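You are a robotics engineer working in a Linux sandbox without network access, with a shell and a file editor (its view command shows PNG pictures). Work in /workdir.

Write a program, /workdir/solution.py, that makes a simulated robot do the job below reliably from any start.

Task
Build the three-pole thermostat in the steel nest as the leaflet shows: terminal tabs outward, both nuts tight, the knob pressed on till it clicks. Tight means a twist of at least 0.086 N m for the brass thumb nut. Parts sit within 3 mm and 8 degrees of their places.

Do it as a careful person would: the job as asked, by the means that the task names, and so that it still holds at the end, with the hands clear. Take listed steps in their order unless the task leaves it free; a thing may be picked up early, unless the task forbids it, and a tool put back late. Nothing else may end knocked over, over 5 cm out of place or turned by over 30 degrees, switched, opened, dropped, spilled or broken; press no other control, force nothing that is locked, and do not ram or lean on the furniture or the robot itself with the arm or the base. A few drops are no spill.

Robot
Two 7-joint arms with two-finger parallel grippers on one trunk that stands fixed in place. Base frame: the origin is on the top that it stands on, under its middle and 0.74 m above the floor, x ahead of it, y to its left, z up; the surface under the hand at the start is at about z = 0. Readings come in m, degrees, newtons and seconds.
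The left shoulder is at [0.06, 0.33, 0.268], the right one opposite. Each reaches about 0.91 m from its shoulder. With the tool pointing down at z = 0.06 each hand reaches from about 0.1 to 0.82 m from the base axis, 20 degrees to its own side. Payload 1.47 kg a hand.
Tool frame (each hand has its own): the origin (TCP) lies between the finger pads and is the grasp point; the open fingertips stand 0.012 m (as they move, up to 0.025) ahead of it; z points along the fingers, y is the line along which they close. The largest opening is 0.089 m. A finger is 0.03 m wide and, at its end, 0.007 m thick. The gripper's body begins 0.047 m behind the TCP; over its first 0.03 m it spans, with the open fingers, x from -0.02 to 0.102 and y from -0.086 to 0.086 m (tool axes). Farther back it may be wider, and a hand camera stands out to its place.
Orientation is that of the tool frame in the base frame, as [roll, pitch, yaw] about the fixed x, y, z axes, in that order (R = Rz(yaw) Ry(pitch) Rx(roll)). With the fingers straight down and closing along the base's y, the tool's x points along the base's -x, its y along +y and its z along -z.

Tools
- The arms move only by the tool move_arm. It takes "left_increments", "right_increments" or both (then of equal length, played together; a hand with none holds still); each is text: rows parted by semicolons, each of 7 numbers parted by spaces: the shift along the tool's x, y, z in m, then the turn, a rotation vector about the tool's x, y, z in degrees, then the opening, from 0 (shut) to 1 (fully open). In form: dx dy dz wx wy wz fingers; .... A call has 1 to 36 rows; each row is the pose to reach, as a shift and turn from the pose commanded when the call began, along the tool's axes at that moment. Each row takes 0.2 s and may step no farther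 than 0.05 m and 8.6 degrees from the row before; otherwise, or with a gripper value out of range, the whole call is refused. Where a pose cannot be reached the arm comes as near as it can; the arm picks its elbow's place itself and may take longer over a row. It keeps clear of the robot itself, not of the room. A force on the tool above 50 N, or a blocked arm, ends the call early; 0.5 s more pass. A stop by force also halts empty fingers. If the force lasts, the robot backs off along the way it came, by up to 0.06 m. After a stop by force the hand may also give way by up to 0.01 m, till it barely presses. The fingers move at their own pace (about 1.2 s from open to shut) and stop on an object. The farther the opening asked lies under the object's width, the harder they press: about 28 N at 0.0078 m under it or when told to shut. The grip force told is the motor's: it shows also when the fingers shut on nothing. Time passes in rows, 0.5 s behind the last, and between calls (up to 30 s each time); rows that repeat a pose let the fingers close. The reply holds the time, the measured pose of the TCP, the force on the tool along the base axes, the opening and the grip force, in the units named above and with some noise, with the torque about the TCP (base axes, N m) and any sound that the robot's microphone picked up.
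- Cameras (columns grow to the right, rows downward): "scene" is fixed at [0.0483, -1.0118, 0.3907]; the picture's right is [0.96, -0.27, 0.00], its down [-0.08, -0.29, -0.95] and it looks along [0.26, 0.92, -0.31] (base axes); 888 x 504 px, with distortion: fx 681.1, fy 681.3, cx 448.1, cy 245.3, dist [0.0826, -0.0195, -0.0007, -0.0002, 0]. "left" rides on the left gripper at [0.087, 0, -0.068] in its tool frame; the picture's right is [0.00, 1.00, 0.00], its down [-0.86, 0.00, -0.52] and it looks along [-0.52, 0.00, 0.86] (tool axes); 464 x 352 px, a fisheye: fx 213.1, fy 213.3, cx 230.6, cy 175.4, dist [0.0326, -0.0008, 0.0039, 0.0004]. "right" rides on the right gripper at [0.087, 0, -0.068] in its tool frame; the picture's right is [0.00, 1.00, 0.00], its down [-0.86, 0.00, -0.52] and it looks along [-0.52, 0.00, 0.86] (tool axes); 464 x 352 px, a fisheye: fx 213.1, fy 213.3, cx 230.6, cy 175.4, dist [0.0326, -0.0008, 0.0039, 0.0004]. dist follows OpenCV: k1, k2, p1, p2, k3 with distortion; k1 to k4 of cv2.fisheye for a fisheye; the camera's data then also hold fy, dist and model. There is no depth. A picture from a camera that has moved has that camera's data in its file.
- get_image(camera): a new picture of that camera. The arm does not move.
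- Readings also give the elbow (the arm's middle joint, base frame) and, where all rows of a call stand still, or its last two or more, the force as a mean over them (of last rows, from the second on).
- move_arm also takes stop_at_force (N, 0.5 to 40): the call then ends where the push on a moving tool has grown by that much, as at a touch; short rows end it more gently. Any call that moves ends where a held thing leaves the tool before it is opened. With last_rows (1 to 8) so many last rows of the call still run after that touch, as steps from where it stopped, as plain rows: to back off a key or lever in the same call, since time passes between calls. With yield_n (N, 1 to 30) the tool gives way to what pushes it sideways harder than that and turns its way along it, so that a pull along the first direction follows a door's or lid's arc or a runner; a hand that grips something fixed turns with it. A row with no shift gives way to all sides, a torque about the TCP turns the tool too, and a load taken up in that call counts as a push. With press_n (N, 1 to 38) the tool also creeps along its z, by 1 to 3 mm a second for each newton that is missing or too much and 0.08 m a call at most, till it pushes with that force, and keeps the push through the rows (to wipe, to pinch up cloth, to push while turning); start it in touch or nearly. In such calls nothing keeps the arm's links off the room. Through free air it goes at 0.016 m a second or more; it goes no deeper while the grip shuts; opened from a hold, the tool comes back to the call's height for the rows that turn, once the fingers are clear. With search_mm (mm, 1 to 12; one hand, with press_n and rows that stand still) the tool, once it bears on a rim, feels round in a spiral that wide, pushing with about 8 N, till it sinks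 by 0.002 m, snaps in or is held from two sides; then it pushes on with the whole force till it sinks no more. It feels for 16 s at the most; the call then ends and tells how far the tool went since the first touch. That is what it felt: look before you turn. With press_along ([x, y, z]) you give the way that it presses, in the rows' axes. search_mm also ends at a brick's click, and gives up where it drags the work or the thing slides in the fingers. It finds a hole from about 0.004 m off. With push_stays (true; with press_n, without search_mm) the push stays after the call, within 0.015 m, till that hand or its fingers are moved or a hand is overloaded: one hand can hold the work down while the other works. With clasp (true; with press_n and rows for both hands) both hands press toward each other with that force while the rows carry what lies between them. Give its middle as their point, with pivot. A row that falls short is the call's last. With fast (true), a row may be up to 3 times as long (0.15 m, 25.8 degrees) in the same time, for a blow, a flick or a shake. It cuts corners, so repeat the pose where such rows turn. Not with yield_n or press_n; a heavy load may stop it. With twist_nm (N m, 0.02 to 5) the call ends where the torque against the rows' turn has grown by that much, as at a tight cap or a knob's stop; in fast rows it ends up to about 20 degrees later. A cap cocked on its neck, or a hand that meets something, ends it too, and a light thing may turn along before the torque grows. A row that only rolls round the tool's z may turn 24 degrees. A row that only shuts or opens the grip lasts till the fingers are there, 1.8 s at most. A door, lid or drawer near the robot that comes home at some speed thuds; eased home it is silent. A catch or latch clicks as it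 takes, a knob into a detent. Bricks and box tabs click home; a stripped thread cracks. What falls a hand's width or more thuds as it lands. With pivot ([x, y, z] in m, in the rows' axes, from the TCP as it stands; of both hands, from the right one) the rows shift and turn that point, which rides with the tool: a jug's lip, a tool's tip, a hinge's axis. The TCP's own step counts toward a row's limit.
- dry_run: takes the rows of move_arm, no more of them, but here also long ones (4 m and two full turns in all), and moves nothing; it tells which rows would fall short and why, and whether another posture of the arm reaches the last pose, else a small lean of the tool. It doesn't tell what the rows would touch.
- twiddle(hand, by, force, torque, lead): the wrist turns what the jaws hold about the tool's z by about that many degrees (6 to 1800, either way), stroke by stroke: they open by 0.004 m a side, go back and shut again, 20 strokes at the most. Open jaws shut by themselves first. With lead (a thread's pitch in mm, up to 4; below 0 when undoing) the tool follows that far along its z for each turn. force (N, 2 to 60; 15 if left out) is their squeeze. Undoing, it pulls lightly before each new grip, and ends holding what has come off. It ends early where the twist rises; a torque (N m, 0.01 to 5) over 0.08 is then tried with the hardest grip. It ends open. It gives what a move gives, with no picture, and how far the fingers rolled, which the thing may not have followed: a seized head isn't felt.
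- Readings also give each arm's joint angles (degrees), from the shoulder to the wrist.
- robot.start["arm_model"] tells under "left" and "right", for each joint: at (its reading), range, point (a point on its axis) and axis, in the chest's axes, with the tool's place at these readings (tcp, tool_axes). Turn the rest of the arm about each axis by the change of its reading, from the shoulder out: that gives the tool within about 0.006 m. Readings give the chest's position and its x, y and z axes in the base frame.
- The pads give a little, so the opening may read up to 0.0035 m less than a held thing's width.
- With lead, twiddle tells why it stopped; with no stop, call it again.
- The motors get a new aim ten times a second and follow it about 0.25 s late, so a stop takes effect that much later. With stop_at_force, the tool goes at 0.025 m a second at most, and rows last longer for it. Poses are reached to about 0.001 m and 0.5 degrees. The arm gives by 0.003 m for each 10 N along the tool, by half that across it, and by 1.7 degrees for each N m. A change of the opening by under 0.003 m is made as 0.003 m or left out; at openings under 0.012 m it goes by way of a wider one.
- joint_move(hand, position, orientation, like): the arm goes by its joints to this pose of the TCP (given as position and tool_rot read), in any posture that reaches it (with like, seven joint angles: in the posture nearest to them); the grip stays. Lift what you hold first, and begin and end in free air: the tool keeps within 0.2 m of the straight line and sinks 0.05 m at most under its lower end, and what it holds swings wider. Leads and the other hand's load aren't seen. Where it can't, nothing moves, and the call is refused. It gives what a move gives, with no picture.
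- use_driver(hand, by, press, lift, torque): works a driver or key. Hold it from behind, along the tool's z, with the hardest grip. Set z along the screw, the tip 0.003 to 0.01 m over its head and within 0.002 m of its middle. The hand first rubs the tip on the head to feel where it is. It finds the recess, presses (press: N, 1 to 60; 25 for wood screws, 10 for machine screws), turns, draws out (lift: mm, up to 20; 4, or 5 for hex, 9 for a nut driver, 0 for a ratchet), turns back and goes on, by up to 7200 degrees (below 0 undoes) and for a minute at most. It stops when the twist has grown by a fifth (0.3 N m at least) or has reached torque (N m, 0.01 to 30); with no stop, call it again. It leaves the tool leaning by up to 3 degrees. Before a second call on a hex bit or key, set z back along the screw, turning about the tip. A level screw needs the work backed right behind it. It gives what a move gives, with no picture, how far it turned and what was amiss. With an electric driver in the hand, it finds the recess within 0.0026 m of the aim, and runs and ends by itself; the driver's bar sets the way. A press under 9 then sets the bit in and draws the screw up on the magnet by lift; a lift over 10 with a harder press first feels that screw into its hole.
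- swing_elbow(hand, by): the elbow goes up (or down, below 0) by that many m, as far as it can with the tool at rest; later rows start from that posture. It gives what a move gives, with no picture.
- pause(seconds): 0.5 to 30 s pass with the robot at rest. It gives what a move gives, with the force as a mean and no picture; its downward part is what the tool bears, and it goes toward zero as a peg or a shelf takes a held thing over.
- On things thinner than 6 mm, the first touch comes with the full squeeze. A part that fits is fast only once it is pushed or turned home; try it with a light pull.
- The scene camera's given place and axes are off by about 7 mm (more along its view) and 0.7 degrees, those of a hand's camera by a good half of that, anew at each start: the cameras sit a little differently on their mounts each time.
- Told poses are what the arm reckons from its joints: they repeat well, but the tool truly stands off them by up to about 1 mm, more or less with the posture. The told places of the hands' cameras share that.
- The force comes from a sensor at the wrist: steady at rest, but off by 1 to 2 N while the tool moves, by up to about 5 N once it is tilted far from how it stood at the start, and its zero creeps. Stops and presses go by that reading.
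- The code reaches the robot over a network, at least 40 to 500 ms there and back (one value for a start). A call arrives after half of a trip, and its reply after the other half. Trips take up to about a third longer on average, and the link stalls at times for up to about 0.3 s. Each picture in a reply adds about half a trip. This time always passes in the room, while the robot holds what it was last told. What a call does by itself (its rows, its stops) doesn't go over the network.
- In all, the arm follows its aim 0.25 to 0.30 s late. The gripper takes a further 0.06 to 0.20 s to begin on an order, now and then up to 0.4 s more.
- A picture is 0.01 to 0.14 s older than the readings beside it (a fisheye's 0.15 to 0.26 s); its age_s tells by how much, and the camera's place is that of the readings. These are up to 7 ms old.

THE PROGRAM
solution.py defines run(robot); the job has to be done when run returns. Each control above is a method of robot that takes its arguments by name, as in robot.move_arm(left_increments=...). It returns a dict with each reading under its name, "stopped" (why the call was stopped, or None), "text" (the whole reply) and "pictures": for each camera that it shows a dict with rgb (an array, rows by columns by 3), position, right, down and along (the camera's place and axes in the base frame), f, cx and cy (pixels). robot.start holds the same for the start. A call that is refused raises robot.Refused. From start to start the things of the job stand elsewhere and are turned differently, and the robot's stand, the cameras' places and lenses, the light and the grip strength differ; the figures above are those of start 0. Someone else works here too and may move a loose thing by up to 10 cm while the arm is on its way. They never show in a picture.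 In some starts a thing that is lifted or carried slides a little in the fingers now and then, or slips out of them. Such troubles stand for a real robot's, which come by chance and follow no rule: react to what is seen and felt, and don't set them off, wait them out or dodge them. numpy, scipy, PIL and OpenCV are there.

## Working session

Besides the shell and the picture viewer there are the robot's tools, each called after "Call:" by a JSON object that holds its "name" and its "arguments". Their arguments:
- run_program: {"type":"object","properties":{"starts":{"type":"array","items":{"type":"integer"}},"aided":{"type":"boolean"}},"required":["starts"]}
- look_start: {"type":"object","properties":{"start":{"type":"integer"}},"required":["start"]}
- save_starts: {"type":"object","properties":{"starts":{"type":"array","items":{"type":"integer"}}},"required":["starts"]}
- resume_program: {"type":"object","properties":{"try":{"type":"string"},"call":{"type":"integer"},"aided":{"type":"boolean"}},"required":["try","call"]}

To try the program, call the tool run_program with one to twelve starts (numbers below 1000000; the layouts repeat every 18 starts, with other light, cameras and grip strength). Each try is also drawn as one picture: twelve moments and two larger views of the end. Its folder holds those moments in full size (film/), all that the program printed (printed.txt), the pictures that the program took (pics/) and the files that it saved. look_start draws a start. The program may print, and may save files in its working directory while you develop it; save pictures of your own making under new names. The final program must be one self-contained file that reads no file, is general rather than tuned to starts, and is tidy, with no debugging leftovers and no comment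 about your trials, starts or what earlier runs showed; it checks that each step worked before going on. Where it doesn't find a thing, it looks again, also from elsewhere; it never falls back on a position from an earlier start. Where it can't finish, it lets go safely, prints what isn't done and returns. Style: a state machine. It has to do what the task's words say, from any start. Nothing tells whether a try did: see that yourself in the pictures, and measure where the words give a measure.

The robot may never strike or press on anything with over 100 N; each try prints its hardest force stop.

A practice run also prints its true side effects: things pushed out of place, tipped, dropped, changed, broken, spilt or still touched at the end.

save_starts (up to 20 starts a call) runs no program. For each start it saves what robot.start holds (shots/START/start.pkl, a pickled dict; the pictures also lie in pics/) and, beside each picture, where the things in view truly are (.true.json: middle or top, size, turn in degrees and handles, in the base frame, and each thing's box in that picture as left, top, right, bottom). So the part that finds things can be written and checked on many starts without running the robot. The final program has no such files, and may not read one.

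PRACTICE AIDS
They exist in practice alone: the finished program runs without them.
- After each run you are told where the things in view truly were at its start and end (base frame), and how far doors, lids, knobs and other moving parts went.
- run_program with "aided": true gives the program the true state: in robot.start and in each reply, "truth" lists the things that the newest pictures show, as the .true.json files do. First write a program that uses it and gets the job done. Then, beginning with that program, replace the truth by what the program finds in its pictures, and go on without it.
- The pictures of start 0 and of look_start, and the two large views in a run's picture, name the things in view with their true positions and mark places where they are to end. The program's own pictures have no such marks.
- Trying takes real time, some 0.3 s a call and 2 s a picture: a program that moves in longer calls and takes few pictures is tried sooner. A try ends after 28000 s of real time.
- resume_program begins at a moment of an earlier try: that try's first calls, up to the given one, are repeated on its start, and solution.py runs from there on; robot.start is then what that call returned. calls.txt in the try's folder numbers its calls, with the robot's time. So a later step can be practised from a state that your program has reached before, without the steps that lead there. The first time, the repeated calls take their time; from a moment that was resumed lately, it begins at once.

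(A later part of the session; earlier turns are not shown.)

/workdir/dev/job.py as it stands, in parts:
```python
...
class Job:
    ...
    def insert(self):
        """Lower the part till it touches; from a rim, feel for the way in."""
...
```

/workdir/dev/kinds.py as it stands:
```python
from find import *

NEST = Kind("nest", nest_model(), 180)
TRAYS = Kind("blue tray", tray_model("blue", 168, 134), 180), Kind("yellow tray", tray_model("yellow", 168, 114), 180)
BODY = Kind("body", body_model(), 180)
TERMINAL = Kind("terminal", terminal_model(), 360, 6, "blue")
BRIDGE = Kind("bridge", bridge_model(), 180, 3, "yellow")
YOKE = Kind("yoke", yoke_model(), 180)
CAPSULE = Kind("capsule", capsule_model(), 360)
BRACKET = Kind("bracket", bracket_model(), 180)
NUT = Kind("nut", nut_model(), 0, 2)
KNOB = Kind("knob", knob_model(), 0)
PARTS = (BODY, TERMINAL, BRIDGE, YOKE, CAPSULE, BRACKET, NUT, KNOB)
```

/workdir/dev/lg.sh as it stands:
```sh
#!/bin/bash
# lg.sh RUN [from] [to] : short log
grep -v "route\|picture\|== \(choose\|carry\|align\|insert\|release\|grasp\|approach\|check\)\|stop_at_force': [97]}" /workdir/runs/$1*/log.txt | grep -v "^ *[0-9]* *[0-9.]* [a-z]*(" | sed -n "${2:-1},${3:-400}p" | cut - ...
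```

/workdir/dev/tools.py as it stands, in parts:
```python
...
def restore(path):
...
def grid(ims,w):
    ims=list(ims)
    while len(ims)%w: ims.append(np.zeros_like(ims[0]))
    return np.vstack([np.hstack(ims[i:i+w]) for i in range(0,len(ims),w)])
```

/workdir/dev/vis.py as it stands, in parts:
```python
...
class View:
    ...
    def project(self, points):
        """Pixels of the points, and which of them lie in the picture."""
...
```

```bash
cd /workdir/dev; for n in 1 2 3 4; do grep picture ../runs/017_start$n/log.txt | tail -1; ls -l --time-style=full-iso ../runs/017_start$n/001_calibrate.pkl | cut -c30-70; done; grep -h "true load\|TROUBLE" ../runs/017_start1/log.txt | cut -c1-150; W=170 ./lg.sh 017_start1 | grep -v "plan\|correction\|posture" | sed -n '28,75p'
```

```text
 196  510.1       picture 046_search wall 483 cpu 107
64 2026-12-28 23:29:47.021911024 +0000 ..
 349 1146.9       picture 078_recover wall 1404 cpu 349
69 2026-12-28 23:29:47.103131115 +0000 ..
 206  433.4       picture 042_align wall 462 cpu 75
02 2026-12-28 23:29:46.050932164 +0000 ..
 352 1118.4       picture 066_check wall 1323 cpu 147
27 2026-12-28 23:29:47.213370261 +0000 ..
  40   99.5 true load off [-0.96  0.01 -0.3 ] yaw -0.00 h 72.00
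  59  150.8 true load off [ 0.46  0.12 -0.22] yaw 0.10 h 18.00
  76  187.6 true load off [ 0.62 -0.36  1.37] yaw -0.10 h 18.00
  90  216.7 TROUBLE stopped in row 8 (right hand): the held thing left the tool; the commanded pose is now the measured one
 103  249.6 true load off [0.5  0.31 0.1 ] yaw -0.20 h 18.00
 119  283.6 true load off [-1.15 -0.01 -0.49] yaw -1.10 h 19.00
 137  320.0 true load off [ 0.56 -0.45 -0.31] yaw -0.80 h 18.00
  72  181.6 width 9.90 tool off [ 0.07  0.11  0.11 -0.   -0.   -0.02]
  76  187.6 true load off [ 0.62 -0.36  1.37] yaw -0.10 h 18.00
  76  187.6 held [ 0.64 -0.05 -0.02 -0.    0.12  0.  ] 0.80 20
  76  187.6 register [ 0.44 -0.4   0.38 -0.08  0.36  0.29] 0.93 724 base [ 0.04  0.12 -0.01  0.01 -0.   -0.1 ] 0.97 400
  78  191.6 height 6.39 True off [-0.33  0.41  6.39  0.04  0.07  0.04]
  79  194.6       ~ move_arm {'press_n': 8, 'search_mm': 3} z 55.5 F [-0.4, -0.4, 0.7] w 9.9 ['the right tool went since the first touch: [-0.0016, -0.0011, -0.0062]', 's
  79  194.6 height 0.25
  82  197.8 register [ 0.29 -0.12  0.52 -0.11 -0.08  0.47] 0.98 806 base [-0.02 -0.15  0.01  0.   -0.    0.33] 0.98 400
  82  197.8 seated [ 0.01  0.24  0.3  -0.13  0.    0.64] 0.90 35
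  85  203.7 shown term(211,110,-65|0.94) (0.96, 0.91, 58)
  88  212.4 width 9.90 tool off [ 0.02  0.45 -0.39  0.1   0.1  -0.33]
  90  216.7       ~ move_arm {} z 136.6 F [-0.4, -0.2, -0.7] w 0.0 ['stopped in row 8 (right hand): the held thing left the tool; the commanded pose is now the measured o
  90  216.7 TROUBLE stopped in row 8 (right hand): the held thing left the tool; the commanded pose is now the measured one
  90  216.7 == recover terminal 3
  95  229.4 shown term(204,157,-75|0.85) (0.83, 0.89, 59)
  98  238.0 width 9.90 tool off [ 0.56  0.02  0.61  0.1  -0.1  -0.05]
 103  249.6 true load off [0.5  0.31 0.1 ] yaw -0.20 h 18.00
 103  249.6 held [-0.33 -0.11 -0.07  0.02  0.46 -0.04] 0.97 33
 103  249.6 register [ 0.7  -0.82  0.77 -0.24 -0.18  0.22] 0.94 455 base [-0.08 -0.16  0.01 -0.   -0.    0.13] 0.91 217
 105  254.5 height -0.89 False off [ 0.43 -0.12 -0.89 -0.02  0.02 -0.21]
 108  257.9 register [ 0.69 -0.87  0.87 -0.05 -0.04  0.11] 0.93 492 base [ 0.06  0.02 -0.01 -0.   -0.   -0.13] 0.89 223
 108  257.9 seated [-0.08 -0.2  -0.08  0.9  -0.14  0.11] 0.94 47
 112  268.8 shown term(231,208,-80|0.89) (0.91, 0.87, 55)
 115  276.3 width 9.90 tool off [ 0.08 -0.62 -0.49  0.    0.1  -0.19]
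 119  283.6 true load off [-1.15 -0.01 -0.49] yaw -1.10 h 19.00
 119  283.6 held [-0.45 -0.01 -0.07 -0.    0.24  0.  ] 0.72 18
 119  283.6 register [0.23 0.97 0.69 0.07 0.22 0.07] 0.93 786 base [-0.07  0.03 -0.01  0.01  0.    0.04] 0.90 327
 121  288.6 height -0.90 False off [-0.18  0.36 -0.9  -0.21 -0.12 -0.11]
 124  292.0 register [ 0.46  1.01  0.45 -0.09  0.35  0.01] 0.94 783 base [-0.15  0.01 -0.02  0.01  0.   -0.09] 0.94 319
 124  292.0 seated [-0.07 -0.01 -0.11  0.67  0.06 -1.71] 0.73 30
 129  301.9 shown term(187,195,-82|0.91) (0.93, 0.88, 56)
 132  308.6 width 9.90 tool off [ 0.39 -0.48 -0.09 -0.   -0.    0.27]
 137  320.0 true load off [ 0.56 -0.45 -0.31] yaw -0.80 h 18.00
 137  320.0 held [ 0.46  0.   -0.01  0.    0.11 -0.01] 0.57 13
 137  320.0 register [ 0.48 -0.83  1.05 -0.09 -0.04  0.08] 0.92 605 base [ 0.    0.06  0.01 -0.   -0.   -0.23] 0.94 232
 139  324.5 height 3.98 True off [ 0.65 -0.32  3.98  0.17  0.02 -0.1 ]
 142  327.8 register [ 0.65 -0.85  1.16 -0.21 -0.02  0.14] 0.93 638 base [ 0.05  0.05  0.01 -0.   -0.   -0.08] 0.94 238
 142  327.8 seated [-0.36  0.16  1.22 -0.1  -0.57 -0.99] 0.90 45
 142  327.8 == search terminal 6
 142  327.8 search [211.73 155.14   8.  ] 250 True
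 144  332.3 == search terminal 6
 144  332.3 search [291.86  35.23   8.  ] 250 True
 146  339.3 == search terminal 6
 146  339.3 search [51.86 34.97  8.  ] 250 True
 148  346.9 == search terminal 6
 148  346.9 search [171.43 435.1    8.01] 250 True
 153  363.8 == search terminal 6
 153  363.8 search [ 292.04 -124.77    8.  ] 250 True
```

View /workdir/runs/017_start2/film.png

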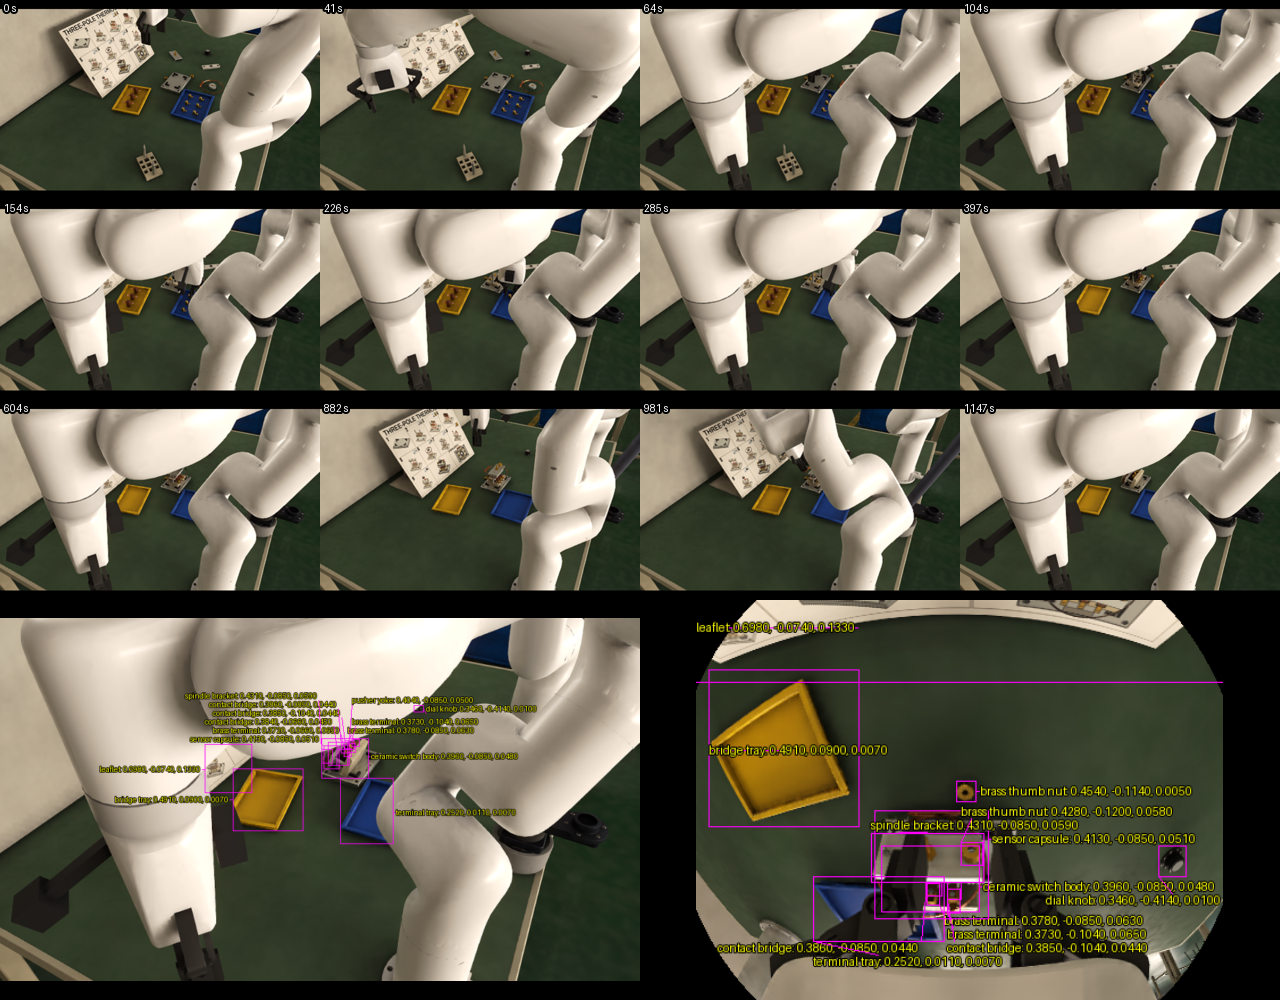

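```bash
cd /workdir/dev; awk '$1>=290' ../runs/017_start2/log.txt | grep -v "picture\|== \(choose\|carry\|align\|insert\|release\|grasp\|check\)" | grep -v "^ *[0-9]* *[0-9.]* [a-z]*(" | cut -c1-210 | head -50; echo; awk '$1>=175' ../runs/017_start3/log.txt | grep -v "route\|==\|picture" | grep -v "^ *[0-9]* *[0-9.]* [a-z]*(" | cut -c1-250 | tail -32
```

```text
 290  873.8 == search nut 2
 290  873.8 search [ 415.33 -177.61    8.  ] 250 True
 290  873.8 route left [456. -98. 258.] [ 415. -178.  258.] [  55.   30.   -0.   71.    0.   79. -115.]
 292  877.5 == search nut 2
 292  877.5 search [416.04 -17.61   8.  ] 250 True
 292  877.5 route left [ 415. -178.  258.] [416. -18. 258.] [  49.    4.   -5.  107.    0.   69. -119.]
 294  881.8 == search nut 2
 294  881.8 search [ 575.33 -178.32    8.  ] 250 True
 294  881.8 route left [416. -18. 258.] [240. 544. 300.] [-50. -40.  -0. 139.  -0.  80.   0.]
 296  892.6 route right [ 240. -544.  300.] [ 575. -178.  258.] [19. 12. -3. 97.  1. 71. -8.]
 298  899.2 posture off by [-33.   2.  37.  -0.  -9.   1.   6.] (0.28604575647845, 0.1414213472624498)
 300  901.0 == approach nut 2
 300  901.0 plan left nut(439,-108,-0|0.87) (16, 2.5, 0.0, 0.0) 30 cost 99.81 None [376.21  22.56   0.     0.     0.    -0.  ]
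 300  901.0 route right [ 575. -178.  258.] [ 240. -544.  300.] [-50. -40.   0. 139.   0.  80.   0.]
 302  933.3 posture off by [ 31.  -4. -22.  -1. -15.   3.  16.] (0.9274606351051102, 0.24406862841823312)
 303  934.9 route left [240. 544. 300.] [ 442. -108.   81.] [  27.   53.   24.   67.    2.   84. -135.]
 305  944.8 posture off by [-0.  0. -0. -1. -0.  1.  0.] (4.538519756511564, 0.3605517812382956)
 307  947.3 TROUBLE the left hand does not get there
 307  947.3 == recover nut 2
 310  950.9 == approach nut 2
 310  950.9 plan left nut(439,-108,-0|0.87) (16, 2.5, 0.0, 8) 30 cost 86.09 None [376.21  22.56   0.     0.     0.    -0.  ]
 310  950.9 route left [ 439. -109.  126.] [ 450. -106.  128.] [  38.   42.    1.   74.   24.   83. -133.]
 313  981.5 second look nut(436,-108,0|0.37) (0.3, 0.53, 27)
 313  981.5 shown  None
 313  981.5 == search nut 2
 313  981.5 search [455.69 -97.79   8.  ] 250 True
 313  981.5 route left [ 450. -106.   81.] [456. -98. 258.] [  48.   21.   -1.   84.    0.   75. -132.]
 315  986.0 == search nut 2
 315  986.0 search [ 415.33 -177.61    8.  ] 250 True
 315  986.0 route left [455. -98. 258.] [ 415. -178.  258.] [  55.   30.   -0.   71.    0.   79. -117.]
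 317  989.6 == search nut 2
 317  989.6 search [416.04 -17.61   8.  ] 250 True
 317  989.6 route left [ 415. -178.  258.] [416. -18. 258.] [  49.    4.   -5.  107.    0.   69. -121.]
 319  993.8 == approach nut 2
 319  993.8 plan left nut(392,-172,0|0.65) (16, 2.5, 0.0, -8) 30 cost 83.72 None [376.21  22.56   0.     0.     0.     0.  ]
 319  993.8 route left [416. -18. 258.] [ 392. -184.   79.] [ 55.  30.   0. 106.  16.  33. -47.]
 321 1021.2 second look nut(398,-160,0|0.30) (0.44, 0.15, 7)
 321 1021.2 shown  None
 321 1021.2 == search nut 2
 321 1021.2 search [ 375.33 -177.44    8.  ] 250 True
 321 1021.2 route left [ 392. -184.   79.] [ 375. -177.  258.] [ 59.  25.  -1.  79.   0.  76. -40.]
 323 1025.2 == approach nut 2
 323 1025.2 plan left nut(436,-110,0|0.75) (16, 2.5, 0.0, 8) 30 cost 101.89 None [376.21  22.56   0.     0.     0.     0.  ]
 323 1025.2 route left [ 375. -177.  258.] [ 447. -107.   81.] [  39.   46.    0.   76.   24.   78. -135.]
 326 1055.8 second look nut(436,-108,-0|0.52) (0.42, 0.76, 39)
 326 1055.8 shown nut(436,-108,-0|0.52) (0.42, 0.76, 39)
 328 1085.0       ~ move_arm {'stop_at_force': 9} z 35.5 F [2.1, 3.3, 6.8] w 30.3 []
 329 1087.0 width 0.00 tool off [-1.53 -1.56 -3.01  0.4  -0.2  -0.52]
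 329 1087.0 TROUBLE the fingers did not close on the nut as they should
 329 1087.0 == recover nut 2

 189  391.9 true load off [-3.19 -0.03  3.91] yaw 0.26 h 32.00
 189  391.9 held [-0.19 -0.    0.34  0.03 -0.31 -0.08] 0.70 78
 189  391.9 register [ 0.58  1.38  0.05  0.11  0.15 -0.1 ] 0.82 823 base [ 0.01  0.06  0.04 -0.    0.    0.19] 0.65 169
 189  391.9 correction 1.08 0.36
 191  395.1       ~ move_arm {'stop_at_force': 7} z 79.4 F [0.1, -0.5, 0.5] w 14.0 ["stopped in row 4 (right hand): the force on the tool changed by as much as was asked; the commanded pose now lies on the row's line, as far along as t"]
 191  395.1 height 10.41 True off [-0.15  0.07 10.41 -0.23  0.27 -0.21]
 192  400.0       ~ move_arm {'press_n': 8, 'search_mm': 3} z 72.3 F [0.7, -0.6, 0.4] w 14.0 ['the right tool went since the first touch: [0.0003, -0.0022, -0.0071]', 'stopped in row 3 (right hand): it sank and bears again, or is held from two sides;
 192  400.0 height 3.45
 194  401.3 true load off [-3.67  0.24  3.6 ] yaw -0.43 h 31.00
 194  401.3 held [-0.14 -0.17  0.33  0.05 -0.36  0.19] 0.76 74
 194  401.3 register [ 0.49  1.39  0.35  0.48 -0.25 -0.2 ] 0.82 821 base [ 0.16  0.2   0.    0.   -0.    0.28] 0.70 177
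 194  401.3 correction 1.56 0.16
 196  404.8       ~ move_arm {'stop_at_force': 7} z 78.5 F [0.3, -1.0, 0.3] w 14.0 ["stopped in row 5 (right hand): the force on the tool changed by as much as was asked; the commanded pose now lies on the row's line, as far along as t"]
 196  404.8 height 9.08 True off [ 1.23  0.29  9.08  0.05  0.02 -0.07]
 197  407.8       ~ move_arm {'press_n': 8, 'search_mm': 3} z 72.1 F [0.3, -0.7, 0.5] w 14.0 ['the right tool went since the first touch: [0.0001, -0.0008, -0.0061]', 'stopped in row 3 (right hand): it sank and bears again, or is held from two sides;
 197  407.8 height 2.74
 199  409.0 true load off [-3.27  0.45  3.15] yaw -0.24 h 31.00
 199  409.0 held [-0.26 -0.06  0.35  0.   -0.32  0.21] 0.80 70
 199  409.0 register [ 0.4   1.34  0.13  0.44 -0.24 -0.25] 0.84 840 base [ 0.14  0.05 -0.    0.   -0.   -0.  ] 0.71 174
 199  409.0 correction 1.39 0.42
 201  412.4       ~ move_arm {'stop_at_force': 7} z 78.4 F [-0.1, -0.8, 0.3] w 14.0 ["stopped in row 5 (right hand): the force on the tool changed by as much as was asked; the commanded pose now lies on the row's line, as far along as t"]
 201  412.4 height 8.86 True off [ 0.88  0.67  8.86  0.4  -0.07 -0.12]
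 202  430.3       ~ move_arm {'press_n': 8, 'search_mm': 3} z 71.7 F [3.8, -6.5, 10.2] w 14.0 ['the right tool went since the first touch: [-0.0008, 0.0014, -0.0003]']
 202  430.3 height 2.25
 204  431.6 true load off [-0.33  0.82  2.06] yaw -0.02 h 34.00
 204  431.6 held [ 0.74  0.54  0.22 -0.06  0.08  0.2 ] 0.74 70
 204  431.6 register [ 0.13  1.46 -0.01 -0.3  -0.19 -0.15] 0.80 835 base [ 0.27 -0.13  0.02 -0.01  0.    0.23] 0.61 156
 204  431.6 correction 6.88 0.93
 206  433.4 true load off [-1.09  0.41  2.4 ] yaw 0.69 h 33.00
 206  433.4 held [-0.27 -0.16  0.23 -0.09 -0.1   0.34] 0.81 87
 206  433.4 register [ 0.24  1.65  0.17 -0.08 -0.15 -0.22] 0.82 814 base [-0.05 -0.21  0.   -0.01 -0.   -0.2 ] 0.67 163
 206  433.4 correction 1.35 0.26
```

```bash
cd /workdir/dev; grep -h "true load" ../runs/017_start[234]/log.txt | awk '{printf "%s %s | ", $1, substr($0, index($0,"[")); if (NR%3==0) print ""}'; echo; awk '$1>=329' ../runs/017_start2/log.txt | grep -v "== \(choose\|carry\|align\|insert\|release\|grasp\|check\)" | grep -v "^ *[0-9]* *[0-9.]* [a-z]*(" | cut -c1-170 | head -40;  grep -B3 -A12 TROUBLE ../runs/017_start4/log.txt | cut -c1-170 | grep -v "==\|picture"; cat > /tmp/sh.py <<'E'
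import sys; sys.path.insert(0,'/workdir/dev')
from tools import *
z=float(sys.argv[1]); ims=[]
for a in sys.argv[2:]:
    if '_' in a: run=a; continue
    f=glob.glob(f'/workdir/runs/{run}/{int(a):03d}_*.pkl')[0]
    im=cv2.resize(restore(f).rgb.astype(np.uint8)[::-1,::-1,::-1],None,fx=z,fy=z,interpolation=cv2.INTER_CUBIC)
    cv2.putText(im,run+' '+f.split('/')[-1][:-4],(5,15),0,0.5,(0,255,255),1); ims.append(im)
cv2.imwrite('/tmp/o.png',grid(ims,min(len(ims),int(1500/ims[0].shape[1]))))
E
ls ../runs/017_start2/0[67]*.pkl | xargs -n1 basename | tr '\n' ' '
```

```text
40 [-1.85  0.48  0.09] yaw -0.10 h 73.00 | 56 [-0.52 -0.78 -0.57] yaw -0.20 h 18.00 | 73 [-0.19 -0.16 -0.02] yaw -0.30 h 18.00 | 
89 [-0.79  0.53 -0.18] yaw -0.30 h 18.00 | 105 [-0.56  0.49  0.64] yaw 0.20 h 19.00 | 121 [-0.86 -1.1   0.2 ] yaw 0.30 h 18.00 | 
138 [-1.21 -0.15 -0.18] yaw 1.00 h 18.00 | 153 [-1.04 -0.57  0.09] yaw 0.30 h 31.00 | 169 [-0.61 -0.98  0.19] yaw -0.30 h 32.00 | 
184 [-0.78 -0.82 -0.2 ] yaw -0.80 h 31.00 | 202 [-0.54 -0.16 -0.29] yaw -0.30 h 9.00 | 219 [-0.61  0.62  0.15] yaw -0.20 h 19.00 | 
236 [-0.79  0.99  0.45] yaw -0.40 h 33.00 | 250 [-0.61  0.91 -0.49] yaw -0.00 h 10.00 | 55 [-1.14 -0.2   6.7 ] yaw 0.00 h 73.00 | 
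57 [-2.06  0.55  1.82] yaw 0.23 h 74.00 | 73 [-0.65  0.42  1.82] yaw -0.20 h 18.00 | 89 [-0.48 -0.5  -0.39] yaw 0.10 h 18.00 | 
106 [-1.38 -0.12  1.7 ] yaw 0.20 h 18.00 | 122 [-0.94  0.64 -0.4 ] yaw -1.00 h 19.00 | 139 [-0.6   0.05  0.31] yaw 0.20 h 19.00 | 
154 [-0.95 -0.35  0.19] yaw 1.00 h 18.00 | 170 [-0.41 -0.21 -0.4 ] yaw 0.10 h 31.00 | 187 [-1.21  0.72  4.  ] yaw 0.20 h 32.00 | 
189 [-3.19 -0.03  3.91] yaw 0.26 h 32.00 | 194 [-3.67  0.24  3.6 ] yaw -0.43 h 31.00 | 199 [-3.27  0.45  3.15] yaw -0.24 h 31.00 | 
204 [-0.33  0.82  2.06] yaw -0.02 h 34.00 | 206 [-1.09  0.41  2.4 ] yaw 0.69 h 33.00 | 39 [-0.66 -0.82 -0.2 ] yaw -0.20 h 72.00 | 
55 [-0.84  0.19 -0.01] yaw 0.10 h 18.00 | 71 [-0.69 -0.76 -0.39] yaw -0.40 h 18.00 | 88 [-0.57 -0.25 -0.04] yaw -0.60 h 19.00 | 
104 [-0.26 -0.72  0.1 ] yaw -0.40 h 18.00 | 136 [-0.98  0.06 -0.29] yaw -0.30 h 18.00 | 153 [-1.06  0.06  0.31] yaw -0.50 h 18.00 | 
168 [-0.63 -0.01 -0.1 ] yaw 0.30 h 32.00 | 183 [-1.44  0.17 -0.22] yaw -0.50 h 31.00 | 197 [-1.23  0.37  0.36] yaw 0.30 h 31.00 | 
199 [-0.26  0.19  0.36] yaw 0.24 h 31.00 | 215 [-0.73  0.5  -0.19] yaw 0.30 h 10.00 | 234 [-0.3   0.62  0.04] yaw 0.10 h 16.00 | 
251 [-1.33  0.12  0.65] yaw -0.20 h 31.00 | 280 [-0.78 -0.7  -0.39] yaw -0.00 h 10.00 | 322 [-1.7  -0.15  0.21] yaw 0.00 h 10.00 | 
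339 [-0.66 -0.    0.2 ] yaw -0.00 h 19.00 | 
 329 1087.0 width 0.00 tool off [-1.53 -1.56 -3.01  0.4  -0.2  -0.52]
 329 1087.0 TROUBLE the fingers did not close on the nut as they should
 329 1087.0 == recover nut 2
 332 1091.0       picture 075_recover wall 1318 cpu 331
 332 1091.0 == approach nut 2
 332 1091.0 plan left nut(453,-115,-0|0.79) (16, 2.5, 0.0, 0.0) 30 cost 62.68 0.00 [380.99 -65.28  75.87   0.01   0.   -89.28]
 332 1091.0 route left [ 446. -106.  126.] [ 453. -115.  124.] [47. 30.  1. 94. -1. 56. 49.]
 335 1109.5 TROUBLE the left hand does not get there
 335 1109.5 == recover nut 2
 338 1112.9       picture 076_recover wall 1347 cpu 340
 338 1112.9 == approach nut 2
 338 1112.9 plan right nut(456,-114,-0|0.82) (16, 2.5, 0.0, -0.0) 30 cost 72.42 180.00 [380.99 -65.28  75.87   0.    -0.01  90.72]
 338 1112.9 route left [ 454. -116.  126.] [240. 544. 300.] [-50. -40.  -0. 139.  -0.  80.   0.]
 340 1126.9 posture off by [ 50. -11. -33.  -2. -25.   8.  29.] (1.906893911224849, 0.22380441455873057)
 341 1128.9 route right [ 240. -544.  300.] [ 456. -114.   76.] [ 27.  10.   2. 132.  -0.  38.  29.]
 343 1135.7 posture off by [-40.   3.  39.  -0. -14.   1.  10.] (1.186791255121629, 0.14142974871601327)
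 344 1135.7       picture 077_approach wall 1367 cpu 345
 344 1135.7 shown nut(456,-114,-0|0.78) (0.74, 0.87, 47)
 346 1143.6       ~ move_arm {'stop_at_force': 9} z 56.5 F [1.8, -2.1, 4.4] w 29.9 ["stopped in row 4 (right hand): the force on the tool changed by as much as was asked;
 346 1143.6 TROUBLE the fingers met something on their way to the nut
 346 1143.6 == recover nut 2
 349 1146.9       picture 078_recover wall 1404 cpu 349
 349 1146.9 == give_up nut 2
 116  272.9 route left [322.  79.  89.] [ 400. -200.  137.] [ 57.  36.   0.  82.  -0.  62. -33.]
 118  277.4       ~ move_arm {} z 121.0 F [0.4, 0.2, 0.1] w 0.0 ['stopped in row 10 (left hand): the held thing left the tool; the commanded pose is now the measured one'
 118  277.4 TROUBLE stopped in row 10 (left hand): the held thing left the tool; the commanded pose is now the measured one
 121  280.8 brac(234,-219,104|0.99) yoke(466,-433,24|0.91) caps(408,-316,102|0.83) nut(219,-341,0|0.95) blue(327,31,74|0.89) term(367,66,-110|0.96) yell(489,-67,97|0.78) 
 121  280.8 plan right term(367,66,-110|0.96) (10, 12.5, 0.0, 0.0) 24 cost 72.31 0 [ 399.58 -200.68   19.96   -0.02   -0.01   89.45]
 121  280.8 route left [376. -30. 131.] [240. 545. 300.] [-50. -40.  -0. 139.  -0.  80.   0.]
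 123  293.8 posture off by [ 42.  -7. -29.  -1. -21.   5.  23.] (0.662294196929405, 0.22372848766095982)
 124  295.6 route right [ 240. -544.  300.] [367.  66.  76.] [ 51.  18.   1. 121.  -0.  41. -17.]
 126  304.2 posture off by [-40.   7.  42.  -1. -24.   3.  17.] (2.0913131108415963, 0.14528188570288672)
 128  306.0 shown term(367,66,-112|0.93) (0.97, 0.86, 57)
060_approach.pkl 061_search.pkl 062_approach.pkl 063_search.pkl 064_search.pkl 065_search.pkl 066_search.pkl 067_recover.pkl 068_approach.pkl 069_search.pkl 070_search.pkl 071_search.pkl 072_approach.pkl 073_search.pkl 074_approach.pkl 075_recover.pkl 076_recover.pkl 077_approach.pkl 078_recover.pkl 
```

```bash
cd /workdir/dev; python /tmp/sh.py 1.05 017_start2 60 62 67 68 74 75 76 77 78
```

```text
(no output)
```

View /tmp/o.png

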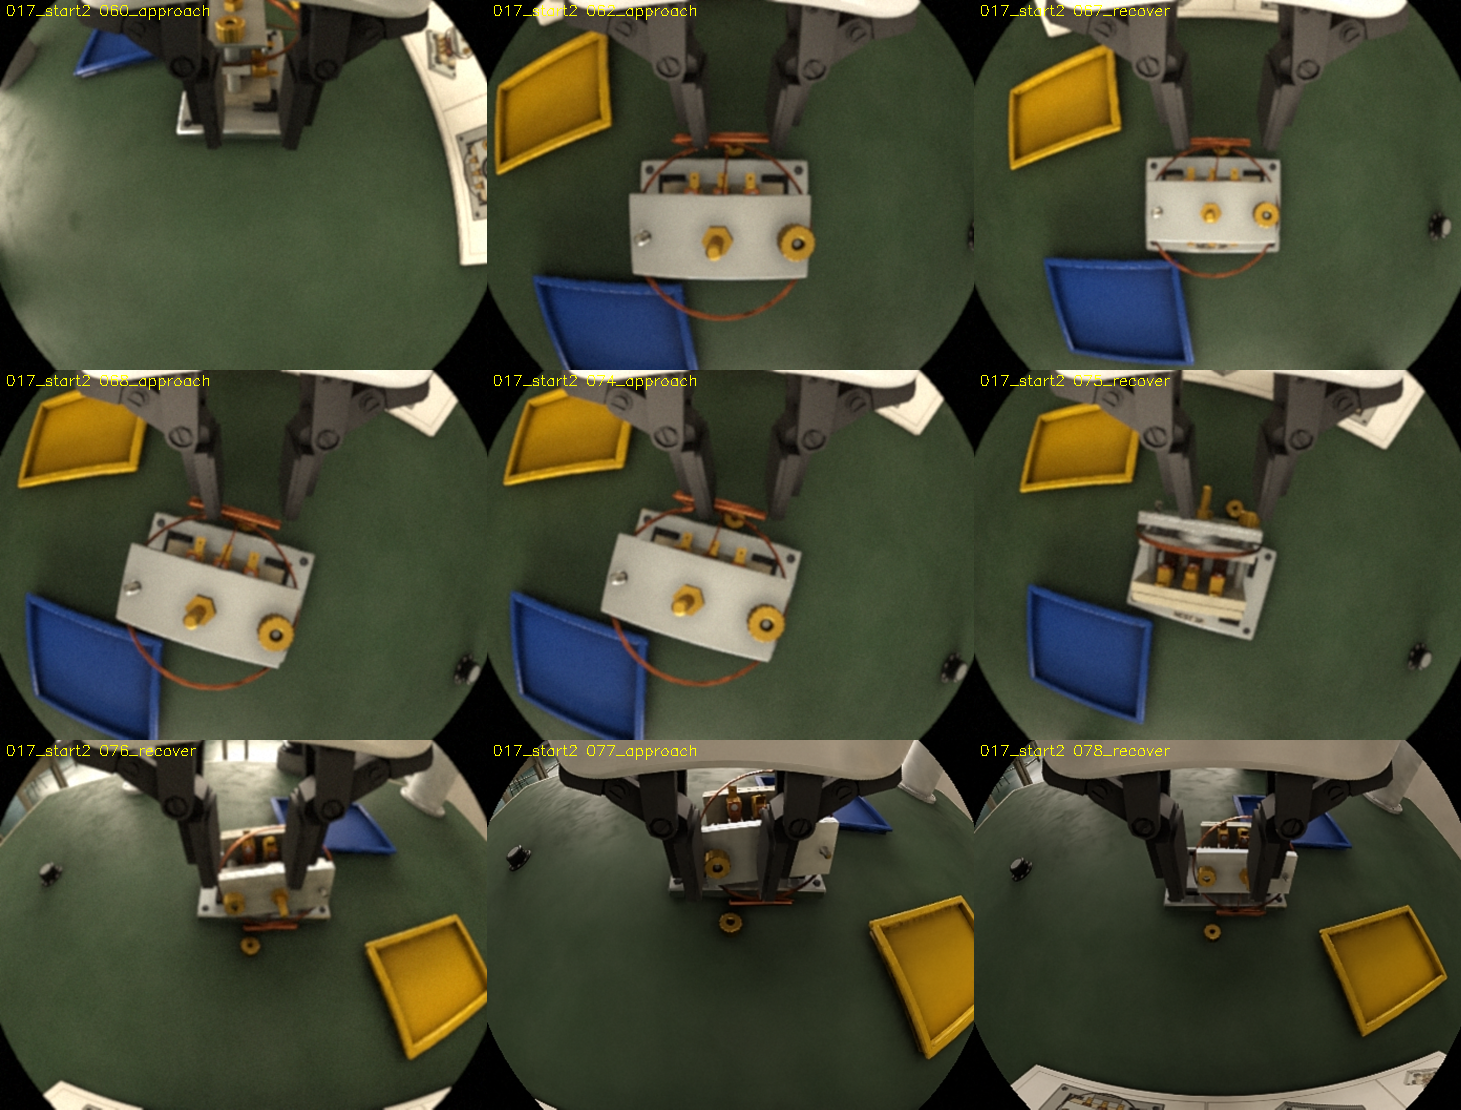

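```bash
cd /workdir/dev; ls ../runs/017_start1/0[12]*.pkl | xargs -n1 basename | tr '\n' ' '; grep "route" ../runs/017_start1/log.txt | awk '$1>=128 && $1<150' | cut -c1-150;  grep "shown\|route" ../runs/017_start4/log.txt | awk '$1>=137 && $1<152' | cut -c1-150; cat > /tmp/zo.py <<'E'
import sys; sys.path.insert(0,'/workdir/dev')
from tools import *
# zo.py radius x,y,z run n n n : crops round a world point
R=float(sys.argv[1]); c=np.array(sys.argv[2].split(','),float); ims=[]; n=370
for a in sys.argv[3:]:
    if '_' in a: run=a; continue
    if ',' in a: c=np.array(a.split(','),float); continue
    f=glob.glob(f'/workdir/runs/{run}/{int(a):03d}_*.pkl')[0]; v=restore(f)
    p=v.project(c[None])[0][0]; r=R/np.linalg.norm(c-v.eye)*213; z=n/2/r
    im=cv2.warpAffine(v.rgb,np.array([[1/z,0,p[0]-r],[0,1/z,p[1]-r]]),(n,n),flags=cv2.INTER_CUBIC|cv2.WARP_INVERSE_MAP)
    im=np.ascontiguousarray((255*(im.clip(0,255)/255)**0.75).astype(np.uint8)[::-1,::-1,::-1])
    cv2.putText(im,f.split('/')[-1][:-4],(5,15),0,0.5,(0,255,255),1); ims.append(im)
cv2.imwrite('/tmp/o.png',grid(ims,min(len(ims),4)))
E
python /tmp/zo.py 55 330,-50,28 017_start1 22 25 28 29 31 32 277,45,5 18 31
```

```text
010_align.pkl 011_check.pkl 012_approach.pkl 013_align.pkl 014_check.pkl 015_approach.pkl 016_approach.pkl 017_align.pkl 018_check.pkl 019_approach.pkl 020_recover.pkl 021_approach.pkl 022_align.pkl 023_check.pkl 024_approach.pkl 025_align.pkl 026_check.pkl 027_approach.pkl 028_align.pkl 029_check.pkl  132  308.6 route right [187. 195.  89.] [348. -50. 137.] [ 44.  -5.   1. 139.   0.  46. 134.]
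 142  327.8 route right [349. -50.  80.] [212. 155. 258.] [ 68.   6.   5. 104.  -1.  69. 126.]
 144  332.3 route right [211. 155. 258.] [292.  35. 258.] [ 61.  -8.  -4. 121.  -1.  67. 104.]
 146  339.3 route right [292.  35. 258.] [ 52.  35. 258.] [ 90. -21.   1. 133.   0.  68. 100.]
 148  346.9 route right [ 52.  35. 258.] [ 240. -544.  300.] [-50. -40.  -0. 139.  -0.  80.   0.]
 141  332.2 route right [ 399. -201.  124.] [371.  15.  76.] [ 48.  12.  -0. 129.   0.  38.  90.]
 144  337.9 shown  None
 144  337.9 route right [371.  15.  76.] [368.  -8.  76.] [ 44.  10.   2. 133.  -1.  37.  26.]
 146  346.0 shown term(368,-6,-160|0.85) (0.84, 0.88, 56)
 149  355.8 route right [368.  -6.  90.] [ 361. -201.  138.] [ 24. -20.  -1. 153.  -1.  47. -66.]
```

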